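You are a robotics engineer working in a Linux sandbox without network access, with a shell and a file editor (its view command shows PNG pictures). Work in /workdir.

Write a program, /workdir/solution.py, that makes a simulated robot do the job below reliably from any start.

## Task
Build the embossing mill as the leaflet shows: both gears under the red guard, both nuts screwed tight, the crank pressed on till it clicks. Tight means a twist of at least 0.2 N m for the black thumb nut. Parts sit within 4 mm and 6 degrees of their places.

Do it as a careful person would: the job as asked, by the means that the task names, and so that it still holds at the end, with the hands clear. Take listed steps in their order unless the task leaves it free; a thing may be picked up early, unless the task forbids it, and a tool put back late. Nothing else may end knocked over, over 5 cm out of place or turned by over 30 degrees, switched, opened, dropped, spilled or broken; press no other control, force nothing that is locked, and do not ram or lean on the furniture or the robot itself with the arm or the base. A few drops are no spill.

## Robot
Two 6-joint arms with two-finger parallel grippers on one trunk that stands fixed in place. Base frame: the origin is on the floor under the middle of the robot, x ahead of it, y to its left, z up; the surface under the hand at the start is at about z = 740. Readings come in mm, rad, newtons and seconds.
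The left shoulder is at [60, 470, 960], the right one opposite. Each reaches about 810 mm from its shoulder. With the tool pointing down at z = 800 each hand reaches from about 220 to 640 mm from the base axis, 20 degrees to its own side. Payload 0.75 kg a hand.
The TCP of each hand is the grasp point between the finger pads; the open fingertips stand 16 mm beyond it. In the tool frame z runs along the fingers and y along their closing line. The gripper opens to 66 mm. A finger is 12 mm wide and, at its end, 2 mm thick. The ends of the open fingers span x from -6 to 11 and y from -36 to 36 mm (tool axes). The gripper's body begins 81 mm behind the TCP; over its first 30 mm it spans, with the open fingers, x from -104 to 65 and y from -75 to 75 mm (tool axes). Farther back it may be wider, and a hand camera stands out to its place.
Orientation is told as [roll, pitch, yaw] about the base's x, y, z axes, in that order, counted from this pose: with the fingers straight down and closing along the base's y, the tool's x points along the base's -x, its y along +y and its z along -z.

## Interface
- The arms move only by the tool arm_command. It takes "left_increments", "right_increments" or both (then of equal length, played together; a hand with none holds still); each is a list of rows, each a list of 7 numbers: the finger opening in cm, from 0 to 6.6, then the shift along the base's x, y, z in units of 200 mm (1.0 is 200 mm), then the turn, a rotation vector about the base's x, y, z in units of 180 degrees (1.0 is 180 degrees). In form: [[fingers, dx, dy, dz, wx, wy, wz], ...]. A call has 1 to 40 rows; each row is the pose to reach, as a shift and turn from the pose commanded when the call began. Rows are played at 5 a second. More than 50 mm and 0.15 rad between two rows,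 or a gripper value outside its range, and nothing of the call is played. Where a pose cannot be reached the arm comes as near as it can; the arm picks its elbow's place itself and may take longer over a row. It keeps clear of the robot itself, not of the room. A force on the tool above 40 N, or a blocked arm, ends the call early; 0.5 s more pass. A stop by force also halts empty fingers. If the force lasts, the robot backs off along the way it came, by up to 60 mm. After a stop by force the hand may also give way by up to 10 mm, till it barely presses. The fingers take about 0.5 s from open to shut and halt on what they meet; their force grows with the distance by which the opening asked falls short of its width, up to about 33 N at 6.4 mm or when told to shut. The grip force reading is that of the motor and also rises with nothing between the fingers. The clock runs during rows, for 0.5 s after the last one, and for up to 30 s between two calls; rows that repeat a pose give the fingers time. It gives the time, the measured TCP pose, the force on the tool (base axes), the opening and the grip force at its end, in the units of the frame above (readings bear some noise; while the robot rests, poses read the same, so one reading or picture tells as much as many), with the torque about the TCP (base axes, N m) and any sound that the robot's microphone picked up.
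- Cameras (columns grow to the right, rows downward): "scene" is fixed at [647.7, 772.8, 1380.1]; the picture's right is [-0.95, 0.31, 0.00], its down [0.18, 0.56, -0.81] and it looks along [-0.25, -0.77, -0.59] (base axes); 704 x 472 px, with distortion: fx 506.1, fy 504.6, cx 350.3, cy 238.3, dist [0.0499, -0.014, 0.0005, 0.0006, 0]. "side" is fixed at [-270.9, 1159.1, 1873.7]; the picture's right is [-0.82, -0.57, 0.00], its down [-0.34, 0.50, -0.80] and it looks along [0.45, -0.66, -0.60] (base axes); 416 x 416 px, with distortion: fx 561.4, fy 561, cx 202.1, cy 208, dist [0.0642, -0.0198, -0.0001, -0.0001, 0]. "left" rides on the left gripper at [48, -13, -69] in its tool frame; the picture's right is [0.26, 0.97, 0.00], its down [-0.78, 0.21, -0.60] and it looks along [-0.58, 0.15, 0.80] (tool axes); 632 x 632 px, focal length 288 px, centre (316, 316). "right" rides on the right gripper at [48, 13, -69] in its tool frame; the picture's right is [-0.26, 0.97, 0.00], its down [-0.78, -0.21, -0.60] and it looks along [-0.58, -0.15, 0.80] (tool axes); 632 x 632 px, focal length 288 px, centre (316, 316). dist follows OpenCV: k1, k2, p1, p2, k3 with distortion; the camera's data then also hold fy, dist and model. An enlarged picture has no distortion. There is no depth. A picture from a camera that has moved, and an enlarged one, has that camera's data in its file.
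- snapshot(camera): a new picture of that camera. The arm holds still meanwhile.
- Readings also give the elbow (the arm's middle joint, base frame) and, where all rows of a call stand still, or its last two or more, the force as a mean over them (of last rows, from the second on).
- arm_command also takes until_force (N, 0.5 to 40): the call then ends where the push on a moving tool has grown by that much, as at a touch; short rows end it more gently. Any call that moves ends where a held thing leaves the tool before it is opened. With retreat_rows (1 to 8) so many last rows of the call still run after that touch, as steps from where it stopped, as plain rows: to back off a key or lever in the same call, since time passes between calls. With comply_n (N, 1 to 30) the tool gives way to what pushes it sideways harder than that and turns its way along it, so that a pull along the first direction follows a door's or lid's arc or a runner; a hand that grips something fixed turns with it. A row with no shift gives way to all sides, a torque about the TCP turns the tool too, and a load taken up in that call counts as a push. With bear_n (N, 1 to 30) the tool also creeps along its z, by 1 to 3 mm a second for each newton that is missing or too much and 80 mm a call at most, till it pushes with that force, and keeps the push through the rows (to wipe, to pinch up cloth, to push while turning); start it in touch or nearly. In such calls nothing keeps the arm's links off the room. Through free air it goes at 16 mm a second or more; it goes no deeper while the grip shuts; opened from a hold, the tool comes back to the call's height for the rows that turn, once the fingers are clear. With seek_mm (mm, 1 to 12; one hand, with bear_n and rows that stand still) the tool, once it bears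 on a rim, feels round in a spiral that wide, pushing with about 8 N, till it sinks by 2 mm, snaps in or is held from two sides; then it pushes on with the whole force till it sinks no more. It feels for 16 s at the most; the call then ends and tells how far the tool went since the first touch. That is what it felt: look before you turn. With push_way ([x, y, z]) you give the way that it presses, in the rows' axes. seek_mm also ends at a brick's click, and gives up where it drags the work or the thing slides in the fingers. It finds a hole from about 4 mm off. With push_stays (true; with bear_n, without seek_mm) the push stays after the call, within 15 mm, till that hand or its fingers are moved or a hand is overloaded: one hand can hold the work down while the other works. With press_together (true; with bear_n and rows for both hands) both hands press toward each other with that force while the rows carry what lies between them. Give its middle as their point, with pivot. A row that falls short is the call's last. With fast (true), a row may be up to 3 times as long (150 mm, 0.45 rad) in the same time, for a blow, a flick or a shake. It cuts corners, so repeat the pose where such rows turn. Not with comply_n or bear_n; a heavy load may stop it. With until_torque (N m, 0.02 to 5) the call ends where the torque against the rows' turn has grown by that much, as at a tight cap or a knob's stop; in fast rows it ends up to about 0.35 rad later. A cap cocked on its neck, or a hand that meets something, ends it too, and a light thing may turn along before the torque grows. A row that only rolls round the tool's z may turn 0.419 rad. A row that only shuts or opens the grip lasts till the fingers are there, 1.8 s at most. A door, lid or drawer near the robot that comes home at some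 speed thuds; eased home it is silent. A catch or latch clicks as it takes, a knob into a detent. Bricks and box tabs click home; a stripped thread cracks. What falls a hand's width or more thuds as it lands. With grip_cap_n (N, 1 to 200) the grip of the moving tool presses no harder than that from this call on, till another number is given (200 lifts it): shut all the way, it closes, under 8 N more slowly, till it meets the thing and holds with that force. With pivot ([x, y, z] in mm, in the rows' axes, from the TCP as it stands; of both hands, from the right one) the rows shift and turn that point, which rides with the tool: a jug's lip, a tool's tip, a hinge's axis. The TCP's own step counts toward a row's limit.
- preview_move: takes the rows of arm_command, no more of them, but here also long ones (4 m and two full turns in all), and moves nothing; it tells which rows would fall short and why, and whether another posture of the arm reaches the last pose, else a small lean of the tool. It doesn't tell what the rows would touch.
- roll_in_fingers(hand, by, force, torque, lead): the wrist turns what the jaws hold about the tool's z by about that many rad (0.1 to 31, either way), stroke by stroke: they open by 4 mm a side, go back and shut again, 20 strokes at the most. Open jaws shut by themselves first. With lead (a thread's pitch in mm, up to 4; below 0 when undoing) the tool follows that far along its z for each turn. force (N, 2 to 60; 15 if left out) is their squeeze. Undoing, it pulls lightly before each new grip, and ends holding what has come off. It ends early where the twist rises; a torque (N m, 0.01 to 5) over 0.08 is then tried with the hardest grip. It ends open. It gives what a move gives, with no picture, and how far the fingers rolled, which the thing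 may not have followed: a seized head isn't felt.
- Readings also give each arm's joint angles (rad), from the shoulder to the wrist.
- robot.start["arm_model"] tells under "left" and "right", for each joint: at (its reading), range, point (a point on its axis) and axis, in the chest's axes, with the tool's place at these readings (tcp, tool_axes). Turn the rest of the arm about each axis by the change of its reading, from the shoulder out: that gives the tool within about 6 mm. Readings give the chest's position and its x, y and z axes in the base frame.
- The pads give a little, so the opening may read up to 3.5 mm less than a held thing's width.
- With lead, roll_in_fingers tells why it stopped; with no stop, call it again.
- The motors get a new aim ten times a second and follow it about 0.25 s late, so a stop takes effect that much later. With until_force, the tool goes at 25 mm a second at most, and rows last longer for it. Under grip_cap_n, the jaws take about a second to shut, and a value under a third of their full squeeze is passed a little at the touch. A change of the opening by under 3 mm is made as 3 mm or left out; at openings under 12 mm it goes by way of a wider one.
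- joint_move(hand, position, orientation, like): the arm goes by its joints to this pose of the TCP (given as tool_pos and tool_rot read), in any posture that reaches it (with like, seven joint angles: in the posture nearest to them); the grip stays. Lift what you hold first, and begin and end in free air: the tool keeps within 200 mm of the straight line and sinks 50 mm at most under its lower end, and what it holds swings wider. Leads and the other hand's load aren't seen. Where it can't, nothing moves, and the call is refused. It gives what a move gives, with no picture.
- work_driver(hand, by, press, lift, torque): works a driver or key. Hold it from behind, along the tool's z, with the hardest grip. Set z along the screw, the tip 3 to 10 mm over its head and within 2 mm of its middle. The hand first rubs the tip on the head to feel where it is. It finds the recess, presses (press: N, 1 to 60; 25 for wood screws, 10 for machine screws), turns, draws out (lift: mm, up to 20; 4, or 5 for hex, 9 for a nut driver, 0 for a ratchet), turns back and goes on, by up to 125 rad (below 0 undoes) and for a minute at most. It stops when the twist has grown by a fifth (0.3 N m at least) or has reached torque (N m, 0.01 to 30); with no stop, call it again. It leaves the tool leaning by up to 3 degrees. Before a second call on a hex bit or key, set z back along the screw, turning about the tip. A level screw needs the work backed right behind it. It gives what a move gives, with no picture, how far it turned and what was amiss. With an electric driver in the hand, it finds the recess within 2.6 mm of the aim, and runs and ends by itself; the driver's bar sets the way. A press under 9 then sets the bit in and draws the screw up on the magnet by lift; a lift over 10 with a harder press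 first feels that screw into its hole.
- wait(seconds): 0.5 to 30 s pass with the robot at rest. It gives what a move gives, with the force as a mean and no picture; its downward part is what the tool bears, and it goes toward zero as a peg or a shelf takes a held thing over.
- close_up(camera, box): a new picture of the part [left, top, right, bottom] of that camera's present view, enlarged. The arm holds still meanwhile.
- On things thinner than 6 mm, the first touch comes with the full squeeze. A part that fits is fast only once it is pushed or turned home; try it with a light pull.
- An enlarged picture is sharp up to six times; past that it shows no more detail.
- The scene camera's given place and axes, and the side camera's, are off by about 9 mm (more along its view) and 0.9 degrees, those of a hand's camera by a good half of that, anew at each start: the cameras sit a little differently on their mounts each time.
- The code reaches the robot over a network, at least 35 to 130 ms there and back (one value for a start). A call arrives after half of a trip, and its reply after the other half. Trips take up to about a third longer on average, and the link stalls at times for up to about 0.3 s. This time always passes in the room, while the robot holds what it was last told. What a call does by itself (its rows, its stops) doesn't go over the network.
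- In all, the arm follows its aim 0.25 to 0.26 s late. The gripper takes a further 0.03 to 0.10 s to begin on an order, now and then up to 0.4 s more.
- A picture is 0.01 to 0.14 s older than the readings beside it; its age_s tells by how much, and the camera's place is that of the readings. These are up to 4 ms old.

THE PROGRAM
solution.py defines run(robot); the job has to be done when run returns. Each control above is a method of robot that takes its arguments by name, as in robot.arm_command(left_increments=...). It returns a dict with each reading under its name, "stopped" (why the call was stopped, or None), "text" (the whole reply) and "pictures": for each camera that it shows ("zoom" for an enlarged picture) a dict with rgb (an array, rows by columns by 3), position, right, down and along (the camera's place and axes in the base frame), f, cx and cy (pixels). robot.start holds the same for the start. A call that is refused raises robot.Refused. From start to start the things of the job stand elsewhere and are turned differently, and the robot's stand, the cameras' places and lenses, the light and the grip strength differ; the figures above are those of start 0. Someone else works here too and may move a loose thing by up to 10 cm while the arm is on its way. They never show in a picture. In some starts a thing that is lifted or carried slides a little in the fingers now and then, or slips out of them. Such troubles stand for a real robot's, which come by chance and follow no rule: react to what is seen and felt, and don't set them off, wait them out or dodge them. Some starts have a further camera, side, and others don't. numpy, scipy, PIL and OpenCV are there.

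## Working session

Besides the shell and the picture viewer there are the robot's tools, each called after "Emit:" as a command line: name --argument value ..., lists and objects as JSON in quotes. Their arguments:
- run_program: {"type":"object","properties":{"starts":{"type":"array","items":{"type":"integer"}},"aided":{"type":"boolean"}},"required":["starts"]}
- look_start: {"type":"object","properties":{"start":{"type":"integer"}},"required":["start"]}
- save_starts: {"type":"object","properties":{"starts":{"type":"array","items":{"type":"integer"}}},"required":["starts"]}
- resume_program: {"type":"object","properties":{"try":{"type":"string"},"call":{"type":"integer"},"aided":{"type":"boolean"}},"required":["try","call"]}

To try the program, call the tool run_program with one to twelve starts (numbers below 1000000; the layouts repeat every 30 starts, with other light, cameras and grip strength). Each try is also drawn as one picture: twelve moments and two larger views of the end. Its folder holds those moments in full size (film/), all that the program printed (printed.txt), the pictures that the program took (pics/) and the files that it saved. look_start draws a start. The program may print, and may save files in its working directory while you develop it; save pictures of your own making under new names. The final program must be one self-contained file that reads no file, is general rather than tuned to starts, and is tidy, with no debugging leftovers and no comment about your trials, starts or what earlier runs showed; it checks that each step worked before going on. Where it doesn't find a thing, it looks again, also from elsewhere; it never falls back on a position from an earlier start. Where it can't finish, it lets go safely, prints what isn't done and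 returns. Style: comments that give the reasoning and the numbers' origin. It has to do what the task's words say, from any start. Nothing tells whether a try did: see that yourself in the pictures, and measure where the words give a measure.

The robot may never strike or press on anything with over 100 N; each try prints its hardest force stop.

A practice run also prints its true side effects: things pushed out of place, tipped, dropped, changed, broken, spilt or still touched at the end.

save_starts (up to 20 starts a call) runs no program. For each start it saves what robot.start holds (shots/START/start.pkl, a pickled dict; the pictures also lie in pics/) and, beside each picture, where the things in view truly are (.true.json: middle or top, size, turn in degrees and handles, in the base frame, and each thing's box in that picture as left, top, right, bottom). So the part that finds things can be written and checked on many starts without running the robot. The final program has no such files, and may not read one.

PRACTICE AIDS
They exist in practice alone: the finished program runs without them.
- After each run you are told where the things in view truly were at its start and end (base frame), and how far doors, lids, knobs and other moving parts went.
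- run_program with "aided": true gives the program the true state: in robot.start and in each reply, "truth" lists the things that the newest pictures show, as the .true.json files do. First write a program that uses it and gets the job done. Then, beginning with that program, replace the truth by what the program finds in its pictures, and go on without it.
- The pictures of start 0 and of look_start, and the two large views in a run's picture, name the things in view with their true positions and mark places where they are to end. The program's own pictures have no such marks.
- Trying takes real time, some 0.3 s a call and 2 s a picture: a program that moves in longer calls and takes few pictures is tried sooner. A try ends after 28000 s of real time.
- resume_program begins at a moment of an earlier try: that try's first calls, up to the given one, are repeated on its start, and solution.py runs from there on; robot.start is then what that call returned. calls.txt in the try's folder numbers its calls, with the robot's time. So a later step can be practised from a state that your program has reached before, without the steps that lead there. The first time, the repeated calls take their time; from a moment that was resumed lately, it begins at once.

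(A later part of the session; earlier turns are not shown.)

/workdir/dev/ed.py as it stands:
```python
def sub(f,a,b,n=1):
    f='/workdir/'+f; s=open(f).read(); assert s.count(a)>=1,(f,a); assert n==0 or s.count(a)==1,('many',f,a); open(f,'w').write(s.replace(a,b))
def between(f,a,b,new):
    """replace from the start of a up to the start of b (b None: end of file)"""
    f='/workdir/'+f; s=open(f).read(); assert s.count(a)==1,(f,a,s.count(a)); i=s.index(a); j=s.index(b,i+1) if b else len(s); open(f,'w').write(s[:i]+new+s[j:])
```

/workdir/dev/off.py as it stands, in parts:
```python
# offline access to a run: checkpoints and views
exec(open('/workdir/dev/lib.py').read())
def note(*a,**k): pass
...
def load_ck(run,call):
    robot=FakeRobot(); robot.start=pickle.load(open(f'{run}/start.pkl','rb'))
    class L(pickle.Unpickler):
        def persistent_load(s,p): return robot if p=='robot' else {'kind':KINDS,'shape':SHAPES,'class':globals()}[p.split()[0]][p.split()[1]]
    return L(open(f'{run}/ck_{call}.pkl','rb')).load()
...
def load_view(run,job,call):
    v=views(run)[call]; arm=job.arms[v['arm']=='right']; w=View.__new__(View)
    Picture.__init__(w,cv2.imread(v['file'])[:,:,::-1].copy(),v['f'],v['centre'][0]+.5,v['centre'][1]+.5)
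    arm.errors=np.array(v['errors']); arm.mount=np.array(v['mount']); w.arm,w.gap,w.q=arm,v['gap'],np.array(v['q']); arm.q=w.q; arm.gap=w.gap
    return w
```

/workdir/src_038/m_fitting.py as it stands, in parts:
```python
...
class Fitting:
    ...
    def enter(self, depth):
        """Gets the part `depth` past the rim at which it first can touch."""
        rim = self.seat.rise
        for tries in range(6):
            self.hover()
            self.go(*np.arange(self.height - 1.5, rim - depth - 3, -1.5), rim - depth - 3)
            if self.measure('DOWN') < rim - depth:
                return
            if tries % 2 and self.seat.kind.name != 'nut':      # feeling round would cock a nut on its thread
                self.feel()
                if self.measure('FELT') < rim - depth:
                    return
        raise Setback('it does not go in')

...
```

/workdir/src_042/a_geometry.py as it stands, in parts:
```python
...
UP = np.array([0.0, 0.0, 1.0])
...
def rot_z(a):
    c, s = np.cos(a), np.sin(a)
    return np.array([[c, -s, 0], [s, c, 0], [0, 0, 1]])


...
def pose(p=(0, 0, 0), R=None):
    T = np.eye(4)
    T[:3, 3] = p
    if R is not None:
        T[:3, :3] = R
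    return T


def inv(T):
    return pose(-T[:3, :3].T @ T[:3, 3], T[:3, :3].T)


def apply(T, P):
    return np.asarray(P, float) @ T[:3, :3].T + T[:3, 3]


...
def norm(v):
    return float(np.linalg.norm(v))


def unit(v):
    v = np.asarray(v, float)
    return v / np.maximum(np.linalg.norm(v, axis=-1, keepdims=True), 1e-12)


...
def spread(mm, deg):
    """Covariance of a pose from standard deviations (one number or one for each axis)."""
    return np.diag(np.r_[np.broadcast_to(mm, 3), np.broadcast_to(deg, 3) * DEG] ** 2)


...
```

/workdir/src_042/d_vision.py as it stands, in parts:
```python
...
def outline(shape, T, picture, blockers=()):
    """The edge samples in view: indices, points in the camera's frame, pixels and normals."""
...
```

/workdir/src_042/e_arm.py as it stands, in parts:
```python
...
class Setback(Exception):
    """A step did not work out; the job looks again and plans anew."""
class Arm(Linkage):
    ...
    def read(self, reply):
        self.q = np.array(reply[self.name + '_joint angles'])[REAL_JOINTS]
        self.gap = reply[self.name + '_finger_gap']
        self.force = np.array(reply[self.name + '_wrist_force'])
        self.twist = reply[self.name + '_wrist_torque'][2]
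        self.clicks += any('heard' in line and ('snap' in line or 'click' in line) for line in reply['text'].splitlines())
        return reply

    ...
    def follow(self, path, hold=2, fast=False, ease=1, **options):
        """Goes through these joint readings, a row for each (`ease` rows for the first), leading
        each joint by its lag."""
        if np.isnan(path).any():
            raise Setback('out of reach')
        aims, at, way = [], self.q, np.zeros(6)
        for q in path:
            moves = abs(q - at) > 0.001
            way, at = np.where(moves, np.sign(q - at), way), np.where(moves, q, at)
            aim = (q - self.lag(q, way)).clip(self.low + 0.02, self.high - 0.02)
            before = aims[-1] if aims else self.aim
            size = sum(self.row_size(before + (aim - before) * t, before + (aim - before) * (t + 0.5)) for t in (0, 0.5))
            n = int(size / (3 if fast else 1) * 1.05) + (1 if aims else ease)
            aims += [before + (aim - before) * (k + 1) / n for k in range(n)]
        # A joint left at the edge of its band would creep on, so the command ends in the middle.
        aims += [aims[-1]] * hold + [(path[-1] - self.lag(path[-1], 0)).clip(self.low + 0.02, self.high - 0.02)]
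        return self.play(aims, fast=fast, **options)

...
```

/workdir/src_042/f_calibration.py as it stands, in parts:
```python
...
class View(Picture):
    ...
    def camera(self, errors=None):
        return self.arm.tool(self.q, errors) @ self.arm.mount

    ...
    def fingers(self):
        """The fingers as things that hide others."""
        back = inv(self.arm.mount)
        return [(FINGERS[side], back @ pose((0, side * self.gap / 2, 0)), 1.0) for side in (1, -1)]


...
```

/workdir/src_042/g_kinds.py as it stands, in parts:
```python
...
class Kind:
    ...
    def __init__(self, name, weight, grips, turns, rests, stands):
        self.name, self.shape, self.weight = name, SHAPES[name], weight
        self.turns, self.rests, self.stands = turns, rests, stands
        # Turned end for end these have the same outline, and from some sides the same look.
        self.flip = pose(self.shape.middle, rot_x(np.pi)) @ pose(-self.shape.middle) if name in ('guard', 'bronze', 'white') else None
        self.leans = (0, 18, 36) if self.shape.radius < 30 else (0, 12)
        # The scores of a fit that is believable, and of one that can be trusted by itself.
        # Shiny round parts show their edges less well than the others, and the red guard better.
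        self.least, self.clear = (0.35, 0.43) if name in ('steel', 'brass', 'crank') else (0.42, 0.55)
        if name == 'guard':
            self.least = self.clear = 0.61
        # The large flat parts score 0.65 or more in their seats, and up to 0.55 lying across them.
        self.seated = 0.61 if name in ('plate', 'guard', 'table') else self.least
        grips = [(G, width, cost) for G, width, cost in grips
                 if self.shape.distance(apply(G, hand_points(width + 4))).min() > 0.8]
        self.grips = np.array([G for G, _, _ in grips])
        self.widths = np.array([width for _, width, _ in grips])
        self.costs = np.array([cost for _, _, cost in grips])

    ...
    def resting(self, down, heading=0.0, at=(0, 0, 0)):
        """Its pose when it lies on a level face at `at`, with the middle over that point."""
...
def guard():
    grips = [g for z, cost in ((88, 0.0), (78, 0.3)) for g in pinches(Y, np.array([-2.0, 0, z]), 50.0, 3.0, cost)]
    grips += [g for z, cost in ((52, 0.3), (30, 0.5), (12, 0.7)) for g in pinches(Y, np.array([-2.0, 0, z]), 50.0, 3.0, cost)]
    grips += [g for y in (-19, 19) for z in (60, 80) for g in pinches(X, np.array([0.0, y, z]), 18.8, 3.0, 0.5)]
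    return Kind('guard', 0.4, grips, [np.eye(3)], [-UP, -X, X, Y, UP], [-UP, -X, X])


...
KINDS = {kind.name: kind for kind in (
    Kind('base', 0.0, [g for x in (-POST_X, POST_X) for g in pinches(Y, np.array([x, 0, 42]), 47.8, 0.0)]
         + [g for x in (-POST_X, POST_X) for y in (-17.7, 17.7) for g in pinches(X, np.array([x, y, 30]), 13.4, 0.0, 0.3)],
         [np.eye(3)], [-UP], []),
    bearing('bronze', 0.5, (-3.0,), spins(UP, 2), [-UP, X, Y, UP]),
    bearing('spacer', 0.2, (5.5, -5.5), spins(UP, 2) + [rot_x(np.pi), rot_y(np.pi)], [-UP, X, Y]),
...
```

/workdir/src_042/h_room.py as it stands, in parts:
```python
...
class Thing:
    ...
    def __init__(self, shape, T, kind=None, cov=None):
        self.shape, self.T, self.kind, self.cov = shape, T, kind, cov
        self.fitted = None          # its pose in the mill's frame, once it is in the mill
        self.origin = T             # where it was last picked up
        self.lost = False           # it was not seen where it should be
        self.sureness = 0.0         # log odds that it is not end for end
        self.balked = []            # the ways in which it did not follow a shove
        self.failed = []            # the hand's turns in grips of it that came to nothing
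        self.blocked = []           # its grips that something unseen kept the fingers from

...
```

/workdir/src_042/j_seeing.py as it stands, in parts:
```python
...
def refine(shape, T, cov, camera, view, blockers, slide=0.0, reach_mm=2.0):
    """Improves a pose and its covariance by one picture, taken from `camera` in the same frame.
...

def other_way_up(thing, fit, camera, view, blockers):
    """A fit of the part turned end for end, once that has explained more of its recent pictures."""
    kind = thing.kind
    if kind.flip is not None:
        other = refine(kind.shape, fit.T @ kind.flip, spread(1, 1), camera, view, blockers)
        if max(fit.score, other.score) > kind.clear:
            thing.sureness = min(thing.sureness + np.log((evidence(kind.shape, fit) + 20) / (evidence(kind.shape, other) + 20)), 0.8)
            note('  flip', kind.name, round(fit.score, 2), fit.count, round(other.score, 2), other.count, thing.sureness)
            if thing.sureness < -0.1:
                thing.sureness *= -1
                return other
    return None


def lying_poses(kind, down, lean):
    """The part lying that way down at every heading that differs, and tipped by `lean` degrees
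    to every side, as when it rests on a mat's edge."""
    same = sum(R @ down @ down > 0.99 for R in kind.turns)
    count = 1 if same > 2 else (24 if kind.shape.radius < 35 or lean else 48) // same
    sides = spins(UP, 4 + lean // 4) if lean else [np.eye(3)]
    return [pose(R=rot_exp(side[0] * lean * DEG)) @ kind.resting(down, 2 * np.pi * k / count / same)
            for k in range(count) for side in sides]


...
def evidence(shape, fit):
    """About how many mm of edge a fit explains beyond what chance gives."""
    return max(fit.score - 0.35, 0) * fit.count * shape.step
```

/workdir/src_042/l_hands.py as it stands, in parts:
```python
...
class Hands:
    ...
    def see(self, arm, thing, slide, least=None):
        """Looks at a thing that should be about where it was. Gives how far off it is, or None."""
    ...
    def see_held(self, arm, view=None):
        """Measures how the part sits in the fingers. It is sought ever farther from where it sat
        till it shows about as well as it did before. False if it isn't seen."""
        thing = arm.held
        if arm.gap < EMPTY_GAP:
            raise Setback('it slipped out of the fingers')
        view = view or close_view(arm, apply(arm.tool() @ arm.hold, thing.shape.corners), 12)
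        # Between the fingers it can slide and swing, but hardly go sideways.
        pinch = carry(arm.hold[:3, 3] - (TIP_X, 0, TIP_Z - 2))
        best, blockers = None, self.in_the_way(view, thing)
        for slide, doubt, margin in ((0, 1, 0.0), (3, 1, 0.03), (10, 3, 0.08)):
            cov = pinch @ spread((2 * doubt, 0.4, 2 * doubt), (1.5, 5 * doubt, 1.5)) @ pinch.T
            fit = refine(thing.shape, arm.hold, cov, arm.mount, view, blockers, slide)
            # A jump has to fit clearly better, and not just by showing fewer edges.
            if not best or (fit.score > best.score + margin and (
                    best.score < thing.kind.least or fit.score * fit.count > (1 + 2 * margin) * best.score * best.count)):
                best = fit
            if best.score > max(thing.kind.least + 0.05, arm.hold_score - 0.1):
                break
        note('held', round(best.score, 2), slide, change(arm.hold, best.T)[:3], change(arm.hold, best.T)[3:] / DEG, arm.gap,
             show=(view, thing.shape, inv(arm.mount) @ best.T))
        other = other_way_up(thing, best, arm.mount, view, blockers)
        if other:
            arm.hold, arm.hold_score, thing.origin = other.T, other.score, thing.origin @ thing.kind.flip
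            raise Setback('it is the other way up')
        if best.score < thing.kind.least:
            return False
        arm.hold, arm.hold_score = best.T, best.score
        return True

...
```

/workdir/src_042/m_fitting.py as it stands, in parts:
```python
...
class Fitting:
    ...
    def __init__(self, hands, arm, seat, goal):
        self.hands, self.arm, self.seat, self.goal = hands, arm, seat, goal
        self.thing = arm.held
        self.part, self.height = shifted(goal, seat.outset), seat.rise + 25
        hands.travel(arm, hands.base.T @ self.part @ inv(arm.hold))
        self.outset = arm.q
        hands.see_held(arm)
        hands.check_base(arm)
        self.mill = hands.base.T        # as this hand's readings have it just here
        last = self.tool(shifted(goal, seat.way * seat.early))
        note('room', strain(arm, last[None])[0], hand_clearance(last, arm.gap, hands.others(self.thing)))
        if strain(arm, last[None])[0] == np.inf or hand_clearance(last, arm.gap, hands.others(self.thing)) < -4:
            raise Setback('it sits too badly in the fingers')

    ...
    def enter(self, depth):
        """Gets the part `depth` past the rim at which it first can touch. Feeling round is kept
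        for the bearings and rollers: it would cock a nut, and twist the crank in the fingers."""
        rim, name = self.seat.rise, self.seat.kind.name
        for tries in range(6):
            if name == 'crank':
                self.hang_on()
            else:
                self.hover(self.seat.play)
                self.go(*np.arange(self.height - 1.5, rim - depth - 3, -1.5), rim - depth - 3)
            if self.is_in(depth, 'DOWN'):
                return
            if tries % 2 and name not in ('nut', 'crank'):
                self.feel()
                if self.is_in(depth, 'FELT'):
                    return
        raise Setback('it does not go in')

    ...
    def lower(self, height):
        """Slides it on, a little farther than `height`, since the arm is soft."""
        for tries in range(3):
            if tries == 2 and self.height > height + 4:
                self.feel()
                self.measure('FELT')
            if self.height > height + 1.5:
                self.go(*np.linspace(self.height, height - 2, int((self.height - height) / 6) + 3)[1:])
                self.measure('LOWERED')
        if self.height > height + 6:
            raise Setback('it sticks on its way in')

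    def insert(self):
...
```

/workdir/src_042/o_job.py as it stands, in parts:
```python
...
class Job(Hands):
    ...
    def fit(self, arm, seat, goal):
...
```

```bash
cd /workdir; cat > /tmp/e.py <<'EOF'
import sys; sys.path.insert(0,'/workdir/dev')
from ed import *
between('src/g_kinds.py','        # Turned end for end these have','        self.leans =','''        # Turned end for end, or the guard back to front, these keep their outline.
        flips = {'guard': (rot_x, rot_z), 'bronze': (rot_x,), 'white': (rot_x,)}.get(name, ())
        self.flips = [pose(self.shape.middle, turn(np.pi)) @ pose(-self.shape.middle) for turn in flips]
''')
between('src/j_seeing.py','def other_way_up(','def lying_poses','''def other_way_round(thing, fit, camera, view, blockers):
    """A fit of the part turned round, once that has explained more of its recent pictures."""
    kind = thing.kind
    # Seen within 15 degrees of edge on, the guard's hollow cannot be told from its back.
    edge_on = abs(unit(apply(inv(fit.T), camera[:3, 3]) - kind.shape.middle)[0]) < 0.25
    for k, flip in enumerate(kind.flips[:1] if edge_on else kind.flips):
        other = refine(kind.shape, fit.T @ flip, spread(1, 1), camera, view, blockers)
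        if max(fit.score, other.score) > kind.clear:
            odds = (evidence(kind.shape, fit) + 20) / (evidence(kind.shape, other) + 20)
            thing.sureness[k] = min(thing.sureness[k] + np.log(odds), 0.8)
            note('  flip', k, kind.name, round(fit.score, 2), fit.count, round(other.score, 2), other.count, thing.sureness[k])
            if thing.sureness[k] < -0.1:
                thing.sureness[k] *= -1
                return other
    return None


''')
sub('src/h_room.py',"self.sureness = 0.0         # log odds that it is not end for end","self.sureness = [0.0, 0.0]  # log odds that it is not end for end, and not back to front")
sub('src/l_hands.py','other_way_up','other_way_round',0)
sub('src/l_hands.py','''            arm.hold, arm.hold_score, thing.origin = other.T, other.score, thing.origin @ thing.kind.flip
            raise Setback('it is the other way up')''','''            arm.hold, arm.hold_score, thing.origin = other.T, other.score, thing.origin @ inv(best.T) @ other.T
            raise Setback('it is the other way round')''')
sub('src/e_arm.py','''            aims += [before + (aim - before) * (k + 1) / n for k in range(n)]
''','''            while n > 1 and max(map(self.row_size, rows := np.linspace(before, aim, n + 1), rows[1:])) > longest:
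                n += 1
            aims += list(np.linspace(before, aim, n + 1)[1:])
''')
sub('src/e_arm.py',"n = int(size / (3 if fast else 1) * 1.05)","n = int(size / longest * 1.05)")
sub('src/e_arm.py',"        aims, at, way = [], self.q, np.zeros(6)\n","        aims, at, way, longest = [], self.q, np.zeros(6), 3 if fast else 1\n")
sub('src/e_arm.py','''            while n > 1 and max(map(self.row_size, rows := np.linspace(before, aim, n + 1), rows[1:])) > longest:
                n += 1
            aims += list(np.linspace(before, aim, n + 1)[1:])
''','''            rows = np.linspace(before, aim, n + 1)
            while max(map(self.row_size, rows, rows[1:])) > longest:        # the tool's speed is not even
                rows = np.linspace(before, aim, len(rows) + 1)
            aims += list(rows[1:])
''')
sub('src/m_fitting.py','''        self.thing = arm.held
        self.part,''','''        self.thing = arm.held
        # Feeling round would cock a nut, and twist the crank in the fingers.
        self.may_feel = seat.kind.name not in ('nut', 'crank')
        self.part,''')
sub('src/m_fitting.py','''        """Gets the part `depth` past the rim at which it first can touch. Feeling round is kept
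        for the bearings and rollers: it would cock a nut, and twist the crank in the fingers."""
        rim, name = self.seat.rise, self.seat.kind.name
        for tries in range(6):
            if name == 'crank':''','''        """Gets the part `depth` past the rim at which it first can touch."""
        rim = self.seat.rise
        for tries in range(6):
            if self.seat.kind.name == 'crank':''')
sub('src/m_fitting.py',"if tries % 2 and name not in ('nut', 'crank'):","if tries % 2 and self.may_feel:")
sub('src/m_fitting.py',"if tries == 2 and self.height > height + 4:","if tries == 2 and self.height > height + 4 and self.may_feel:")
EOF
python3 /tmp/e.py; grep -n "flip" src/*.py | grep -v "j_seeing"; python3 dev/build.py dev/x_full.py; python3 dev/lint.py
cat > /tmp/t.py <<'EOF'
exec(open('/workdir/dev/off.py').read())
import time
run='/workdir/runs/042_start258'; job=load_ck(run,592); kind=KINDS['guard']; guard=[t for t in job.things if t.kind is kind][0]; guard.sureness=[0.,0.]
note=lambda *a,**k: print(*[round(float(x),2) if isinstance(x,float) else x for x in a])
for c in (594,596):
    v=load_view(run,job,c); close_view=lambda *a,**k: v; print(job.see(v.arm,guard,8))
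guard.T=kind.resting(-UP,0,(300,250,740)); best=None
v=load_view(run,job,610)
for h in (0,):
    guard.T=pose((297.4,244.8,739.2),rot_z(-np.pi/2)); print(job.see(v.arm,guard,8), guard.T[:3,0])
    v=load_view(run,job,612); print(job.see(v.arm,guard,8), guard.T[:3,0])
arm=job.arms[0]; print(arm.q, arm.aim)
class R:
    def arm_command(s,**k):
        rows=np.array(k['left_increments']); d=np.diff(np.vstack([np.zeros(7),rows]),axis=0)
        print(len(rows),np.linalg.norm(d[:,1:4],axis=1).max()*200,np.linalg.norm(d[:,4:],axis=1).max()*np.pi); raise Setback
arm.robot=R(); arm.aim=arm.q.copy()
for dq in ([0,0,0,1.5,-.8,-1.5],[.3,.1,.1,0,0,0],[0,0,0,0,0,.001]):
    try: t0=time.time(); arm.follow([arm.q+dq])
    except Setback: print(time.time()-t0)
EOF
python3 /tmp/t.py
```

```text
src/g_kinds.py:56:        flips = {'guard': (rot_x, rot_z), 'bronze': (rot_x,), 'white': (rot_x,)}.get(name, ())
src/g_kinds.py:57:        self.flips = [pose(self.shape.middle, turn(np.pi)) @ pose(-self.shape.middle) for turn in flips]
undefined set()
unknown attrs {'append'}
unused {'SURVEYS'} {'persistent_id', 'persistent_load'}
  flip 0 guard 0.95 151 0.58 223 0.53
see guard 0.95 151 [-5.07  0.13  0.75] [0.48 0.85 0.19] [623.45 174.02 746.96]
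5.237536870088623
  flip 0 guard 0.91 150 0.5 241 0.8
see guard 0.91 150 [-1.01  1.79 -0.21] [1.   0.77 0.1 ] [622.44 175.8  746.75]
2.2129817368112783
see guard 0.47 204 [-0.89  3.15 -2.8 ] [0.09 0.11 6.63] [296.51 247.95 736.4 ]
None [ 0. -1.  0.]
see guard 0.48 204 [-0.08  1.55  2.41] [0.24 0.17 0.38] [297.32 246.35 741.61]
None [ 0. -1.  0.]
[ 0.72  0.04  2.29  0.14  0.65 -0.5 ] [ 1.03  0.45  1.39 -0.    1.28  0.52]
12 26.530673660112058 0.13561828550141725
0.004372596740722656
6 41.49280398094858 0.12156049022355231
0.0017473697662353516
4 7.261274857022758 0.021735624698033612
0.0013141632080078125
```

```bash
cd /workdir && ls && wc -l src/*.py && df -h . | tail -1 && ls runs | tail -15
```

```text
dev
pics
runs
shots
solution.py
src
src_029
src_030
src_035
src_036
src_038
src_041
src_042
start0
   109 src/a_geometry.py
   156 src/b_shapes.py
   103 src/c_models.py
   168 src/d_vision.py
   255 src/e_arm.py
   131 src/f_calibration.py
   202 src/g_kinds.py
   155 src/h_room.py
   203 src/i_planning.py
   121 src/j_seeing.py
    84 src/j_topview.py
    97 src/k_dragging.py
   101 src/k_shoving.py
   157 src/k_survey.py
   384 src/l_hands.py
   227 src/m_fitting.py
   133 src/n_fastening.py
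   389 src/o_job.py
  3175 total
/dev/vda        252G  8.3G   73G  11% /
041_start251
041_start260
041_start262
041_start268
041_start269
042_start240
042_start241
042_start242
042_start250
042_start256
042_start257
042_start258
042_start266
042_start267
042_start299
```

```bash
cd /workdir && cat dev/build.py && cat dev/lint.py && cat dev/x_full.py && grep -n "note(\|checkpoint(" src/*.py | wc -l
```

```text
import glob,os,sys
def source(upto='z'):
    return '\n\n'.join(open(f).read() for f in sorted(glob.glob('/workdir/src/*.py')) if os.path.basename(f)[0]<=upto)
def load(g,upto='z'):
    for f in sorted(glob.glob('/workdir/src/*.py')):
        if os.path.basename(f)[0]<=upto: exec(compile(open(f).read(),f,'exec'),g)
if __name__=='__main__':
    s=source()
    for f in sys.argv[1:]: s+='\n\n'+open(f).read()
    open('/workdir/solution.py','w').write(s); compile(s,'solution.py','exec')
import ast,builtins,sys
src=open('/workdir/solution.py').read(); t=ast.parse(src); defined=set(dir(builtins)); attrs=set()
for n in ast.walk(t):
    if isinstance(n,(ast.FunctionDef,ast.ClassDef)): defined.add(n.name); attrs.add(n.name)
    elif isinstance(n,ast.Name) and isinstance(n.ctx,ast.Store): defined.add(n.id)
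    elif isinstance(n,ast.arg): defined.add(n.arg)
    elif isinstance(n,ast.alias): defined.add((n.asname or n.name).split('.')[0])
    elif isinstance(n,ast.ExceptHandler) and n.name: defined.add(n.name)
    elif isinstance(n,ast.Attribute) and isinstance(n.ctx,ast.Store): attrs.add(n.attr)
used={n.id for n in ast.walk(t) if isinstance(n,ast.Name) and isinstance(n.ctx,ast.Load)}
ua={n.attr for n in ast.walk(t) if isinstance(n,ast.Attribute) and isinstance(n.ctx,ast.Load)}
print('undefined',used-defined)
print('unknown attrs',{n.attr for n in ast.walk(t) if isinstance(n,ast.Attribute) and isinstance(n.value,ast.Name) and n.value.id in('self','hands','arm','job','seat','thing','kind','part') and n.attr not in attrs})
top={n.name for n in t.body if isinstance(n,(ast.FunctionDef,ast.ClassDef))}|{x.id for n in t.body if isinstance(n,ast.Assign) for y in n.targets for x in ast.walk(y) if isinstance(x,ast.Name)}
print('unused',top-used-{'run'},{a for a in attrs-ua-used if not a.startswith('__')})
import os,pickle,sys,time,json,traceback,resource
np.set_printoptions(suppress=True,linewidth=250,precision=1,floatmode='fixed')
START=int(os.getcwd().split('start')[-1].split('_')[0]); LOG=open('log.txt','w'); os.makedirs('fit',exist_ok=True)
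class Counted:
    calls=0; clock=0
    def __init__(s,robot): s.r=robot; s.start=robot.start; s.Refused=robot.Refused
    def __getattr__(s,k):
        f=getattr(s.r,k)
        def g(**kw):
            Counted.calls+=1; r=f(**kw); Counted.last=r; Counted.clock=r.get('clock',Counted.clock)
            if k not in('snapshot','close_up'):
                t=said(r)
                if t: note('    SAID',k,t[:300])
            return r
        return g
NSHOW=[0]; SURVEYS={}
def note(*a,show=None,trace=False,survey=None):
    tag=''
    if show and show[2] is not None:
        view,shape,T=show; img=np.ascontiguousarray(view.rgb[:,:,::-1]); _,_,uv,n=outline(shape,T,view,view.fingers())
        for p,b in zip(uv,n):
            t=np.array([b[1],-b[0]])*2; cv2.line(img,tuple(np.round((p-t)*16).astype(int)),tuple(np.round((p+t)*16).astype(int)),(0,255,0),1,cv2.LINE_AA,4)
        NSHOW[0]+=1; tag=f'#{NSHOW[0]}'; cv2.imwrite(f'fit/{NSHOW[0]:03d}.jpg',img,[cv2.IMWRITE_JPEG_QUALITY,80])
    if trace: tag=' @'+'>'.join(f.name for f in traceback.extract_tb(sys.exc_info()[2])[1:] if f.name!='<lambda>')
    if survey: tag=f'cpu {time.process_time():.0f}'
    print(f'{Counted.calls}',*[round(float(x),2) if isinstance(x,(float,np.floating)) else x for x in a],tag,file=LOG,flush=True)
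def said(r): return ' | '.join(l for l in r['text'].split('\n') if l.strip() and not l.startswith(('left_','right_','chest','clock','left j','right j','stops so far'))).strip()
class Saver(pickle.Pickler):
    def persistent_id(s,o):
        if isinstance(o,Counted): return 'robot'
        if isinstance(o,Kind): return 'kind '+o.name
        if isinstance(o,Shape):
            for k,v in SHAPES.items():
                if v is o: return 'shape '+k
        if isinstance(o,type) and o.__name__ in globals() and globals()[o.__name__] is o: return 'class '+o.__name__
def checkpoint(job,name):
    Saver(open(f'ck_{Counted.calls}.pkl','wb')).dump(job); note('CHECKPOINT',name,Counted.clock,'cpu',round(time.process_time()),'MB',resource.getrusage(resource.RUSAGE_SELF).ru_maxrss//1024)
def restore(robot,path):
    class L(pickle.Unpickler):
        def persistent_load(s,p): return robot if p=='robot' else {'kind':KINDS,'shape':SHAPES,'class':globals()}[p.split()[0]][p.split()[1]]
    Counted.calls=int(path.split('ck_')[1][:-4]); return L(open(path,'rb')).load()
_View=View.__init__; VLOG=open('views.txt','w')
def _logged(s,arm,data):
    _View(s,arm,data); print(json.dumps(dict(c=Counted.calls,arm=arm.name,q=list(s.q),gap=s.gap,f=s.f,centre=list(s.centre),errors=list(arm.errors),mount=arm.mount.tolist())),file=VLOG,flush=True)
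View.__init__=_logged
_run=run
def run(robot):
    robot=Counted(robot)
    try:
        if robot.start.get('clock',1)==0:
            pickle.dump({k:v for k,v in robot.start.items()},open('start.pkl','wb')); _run(robot)
        else:
            path=json.load(open('/workdir/dev/resume.json'))[str(START)]; job=restore(robot,path)
            robot.start=pickle.load(open(os.path.dirname(path)+'/start.pkl','rb')); pickle.dump(robot.start,open('start.pkl','wb'))
            try:
                if job.busy: job.busy.rest()
                if not job.seats[0].thing: job.persist(job.slide_base,24); checkpoint(job,'dragged')
                job.assemble(); print('built')
            except Setback as e: print('Stopped',e)
            finally: job.leave()
    except Exception:
        note('EXC',traceback.format_exc()[-1200:]); print('EXC')
    note('END',Counted.clock,'cpu',round(time.process_time()))
37
```

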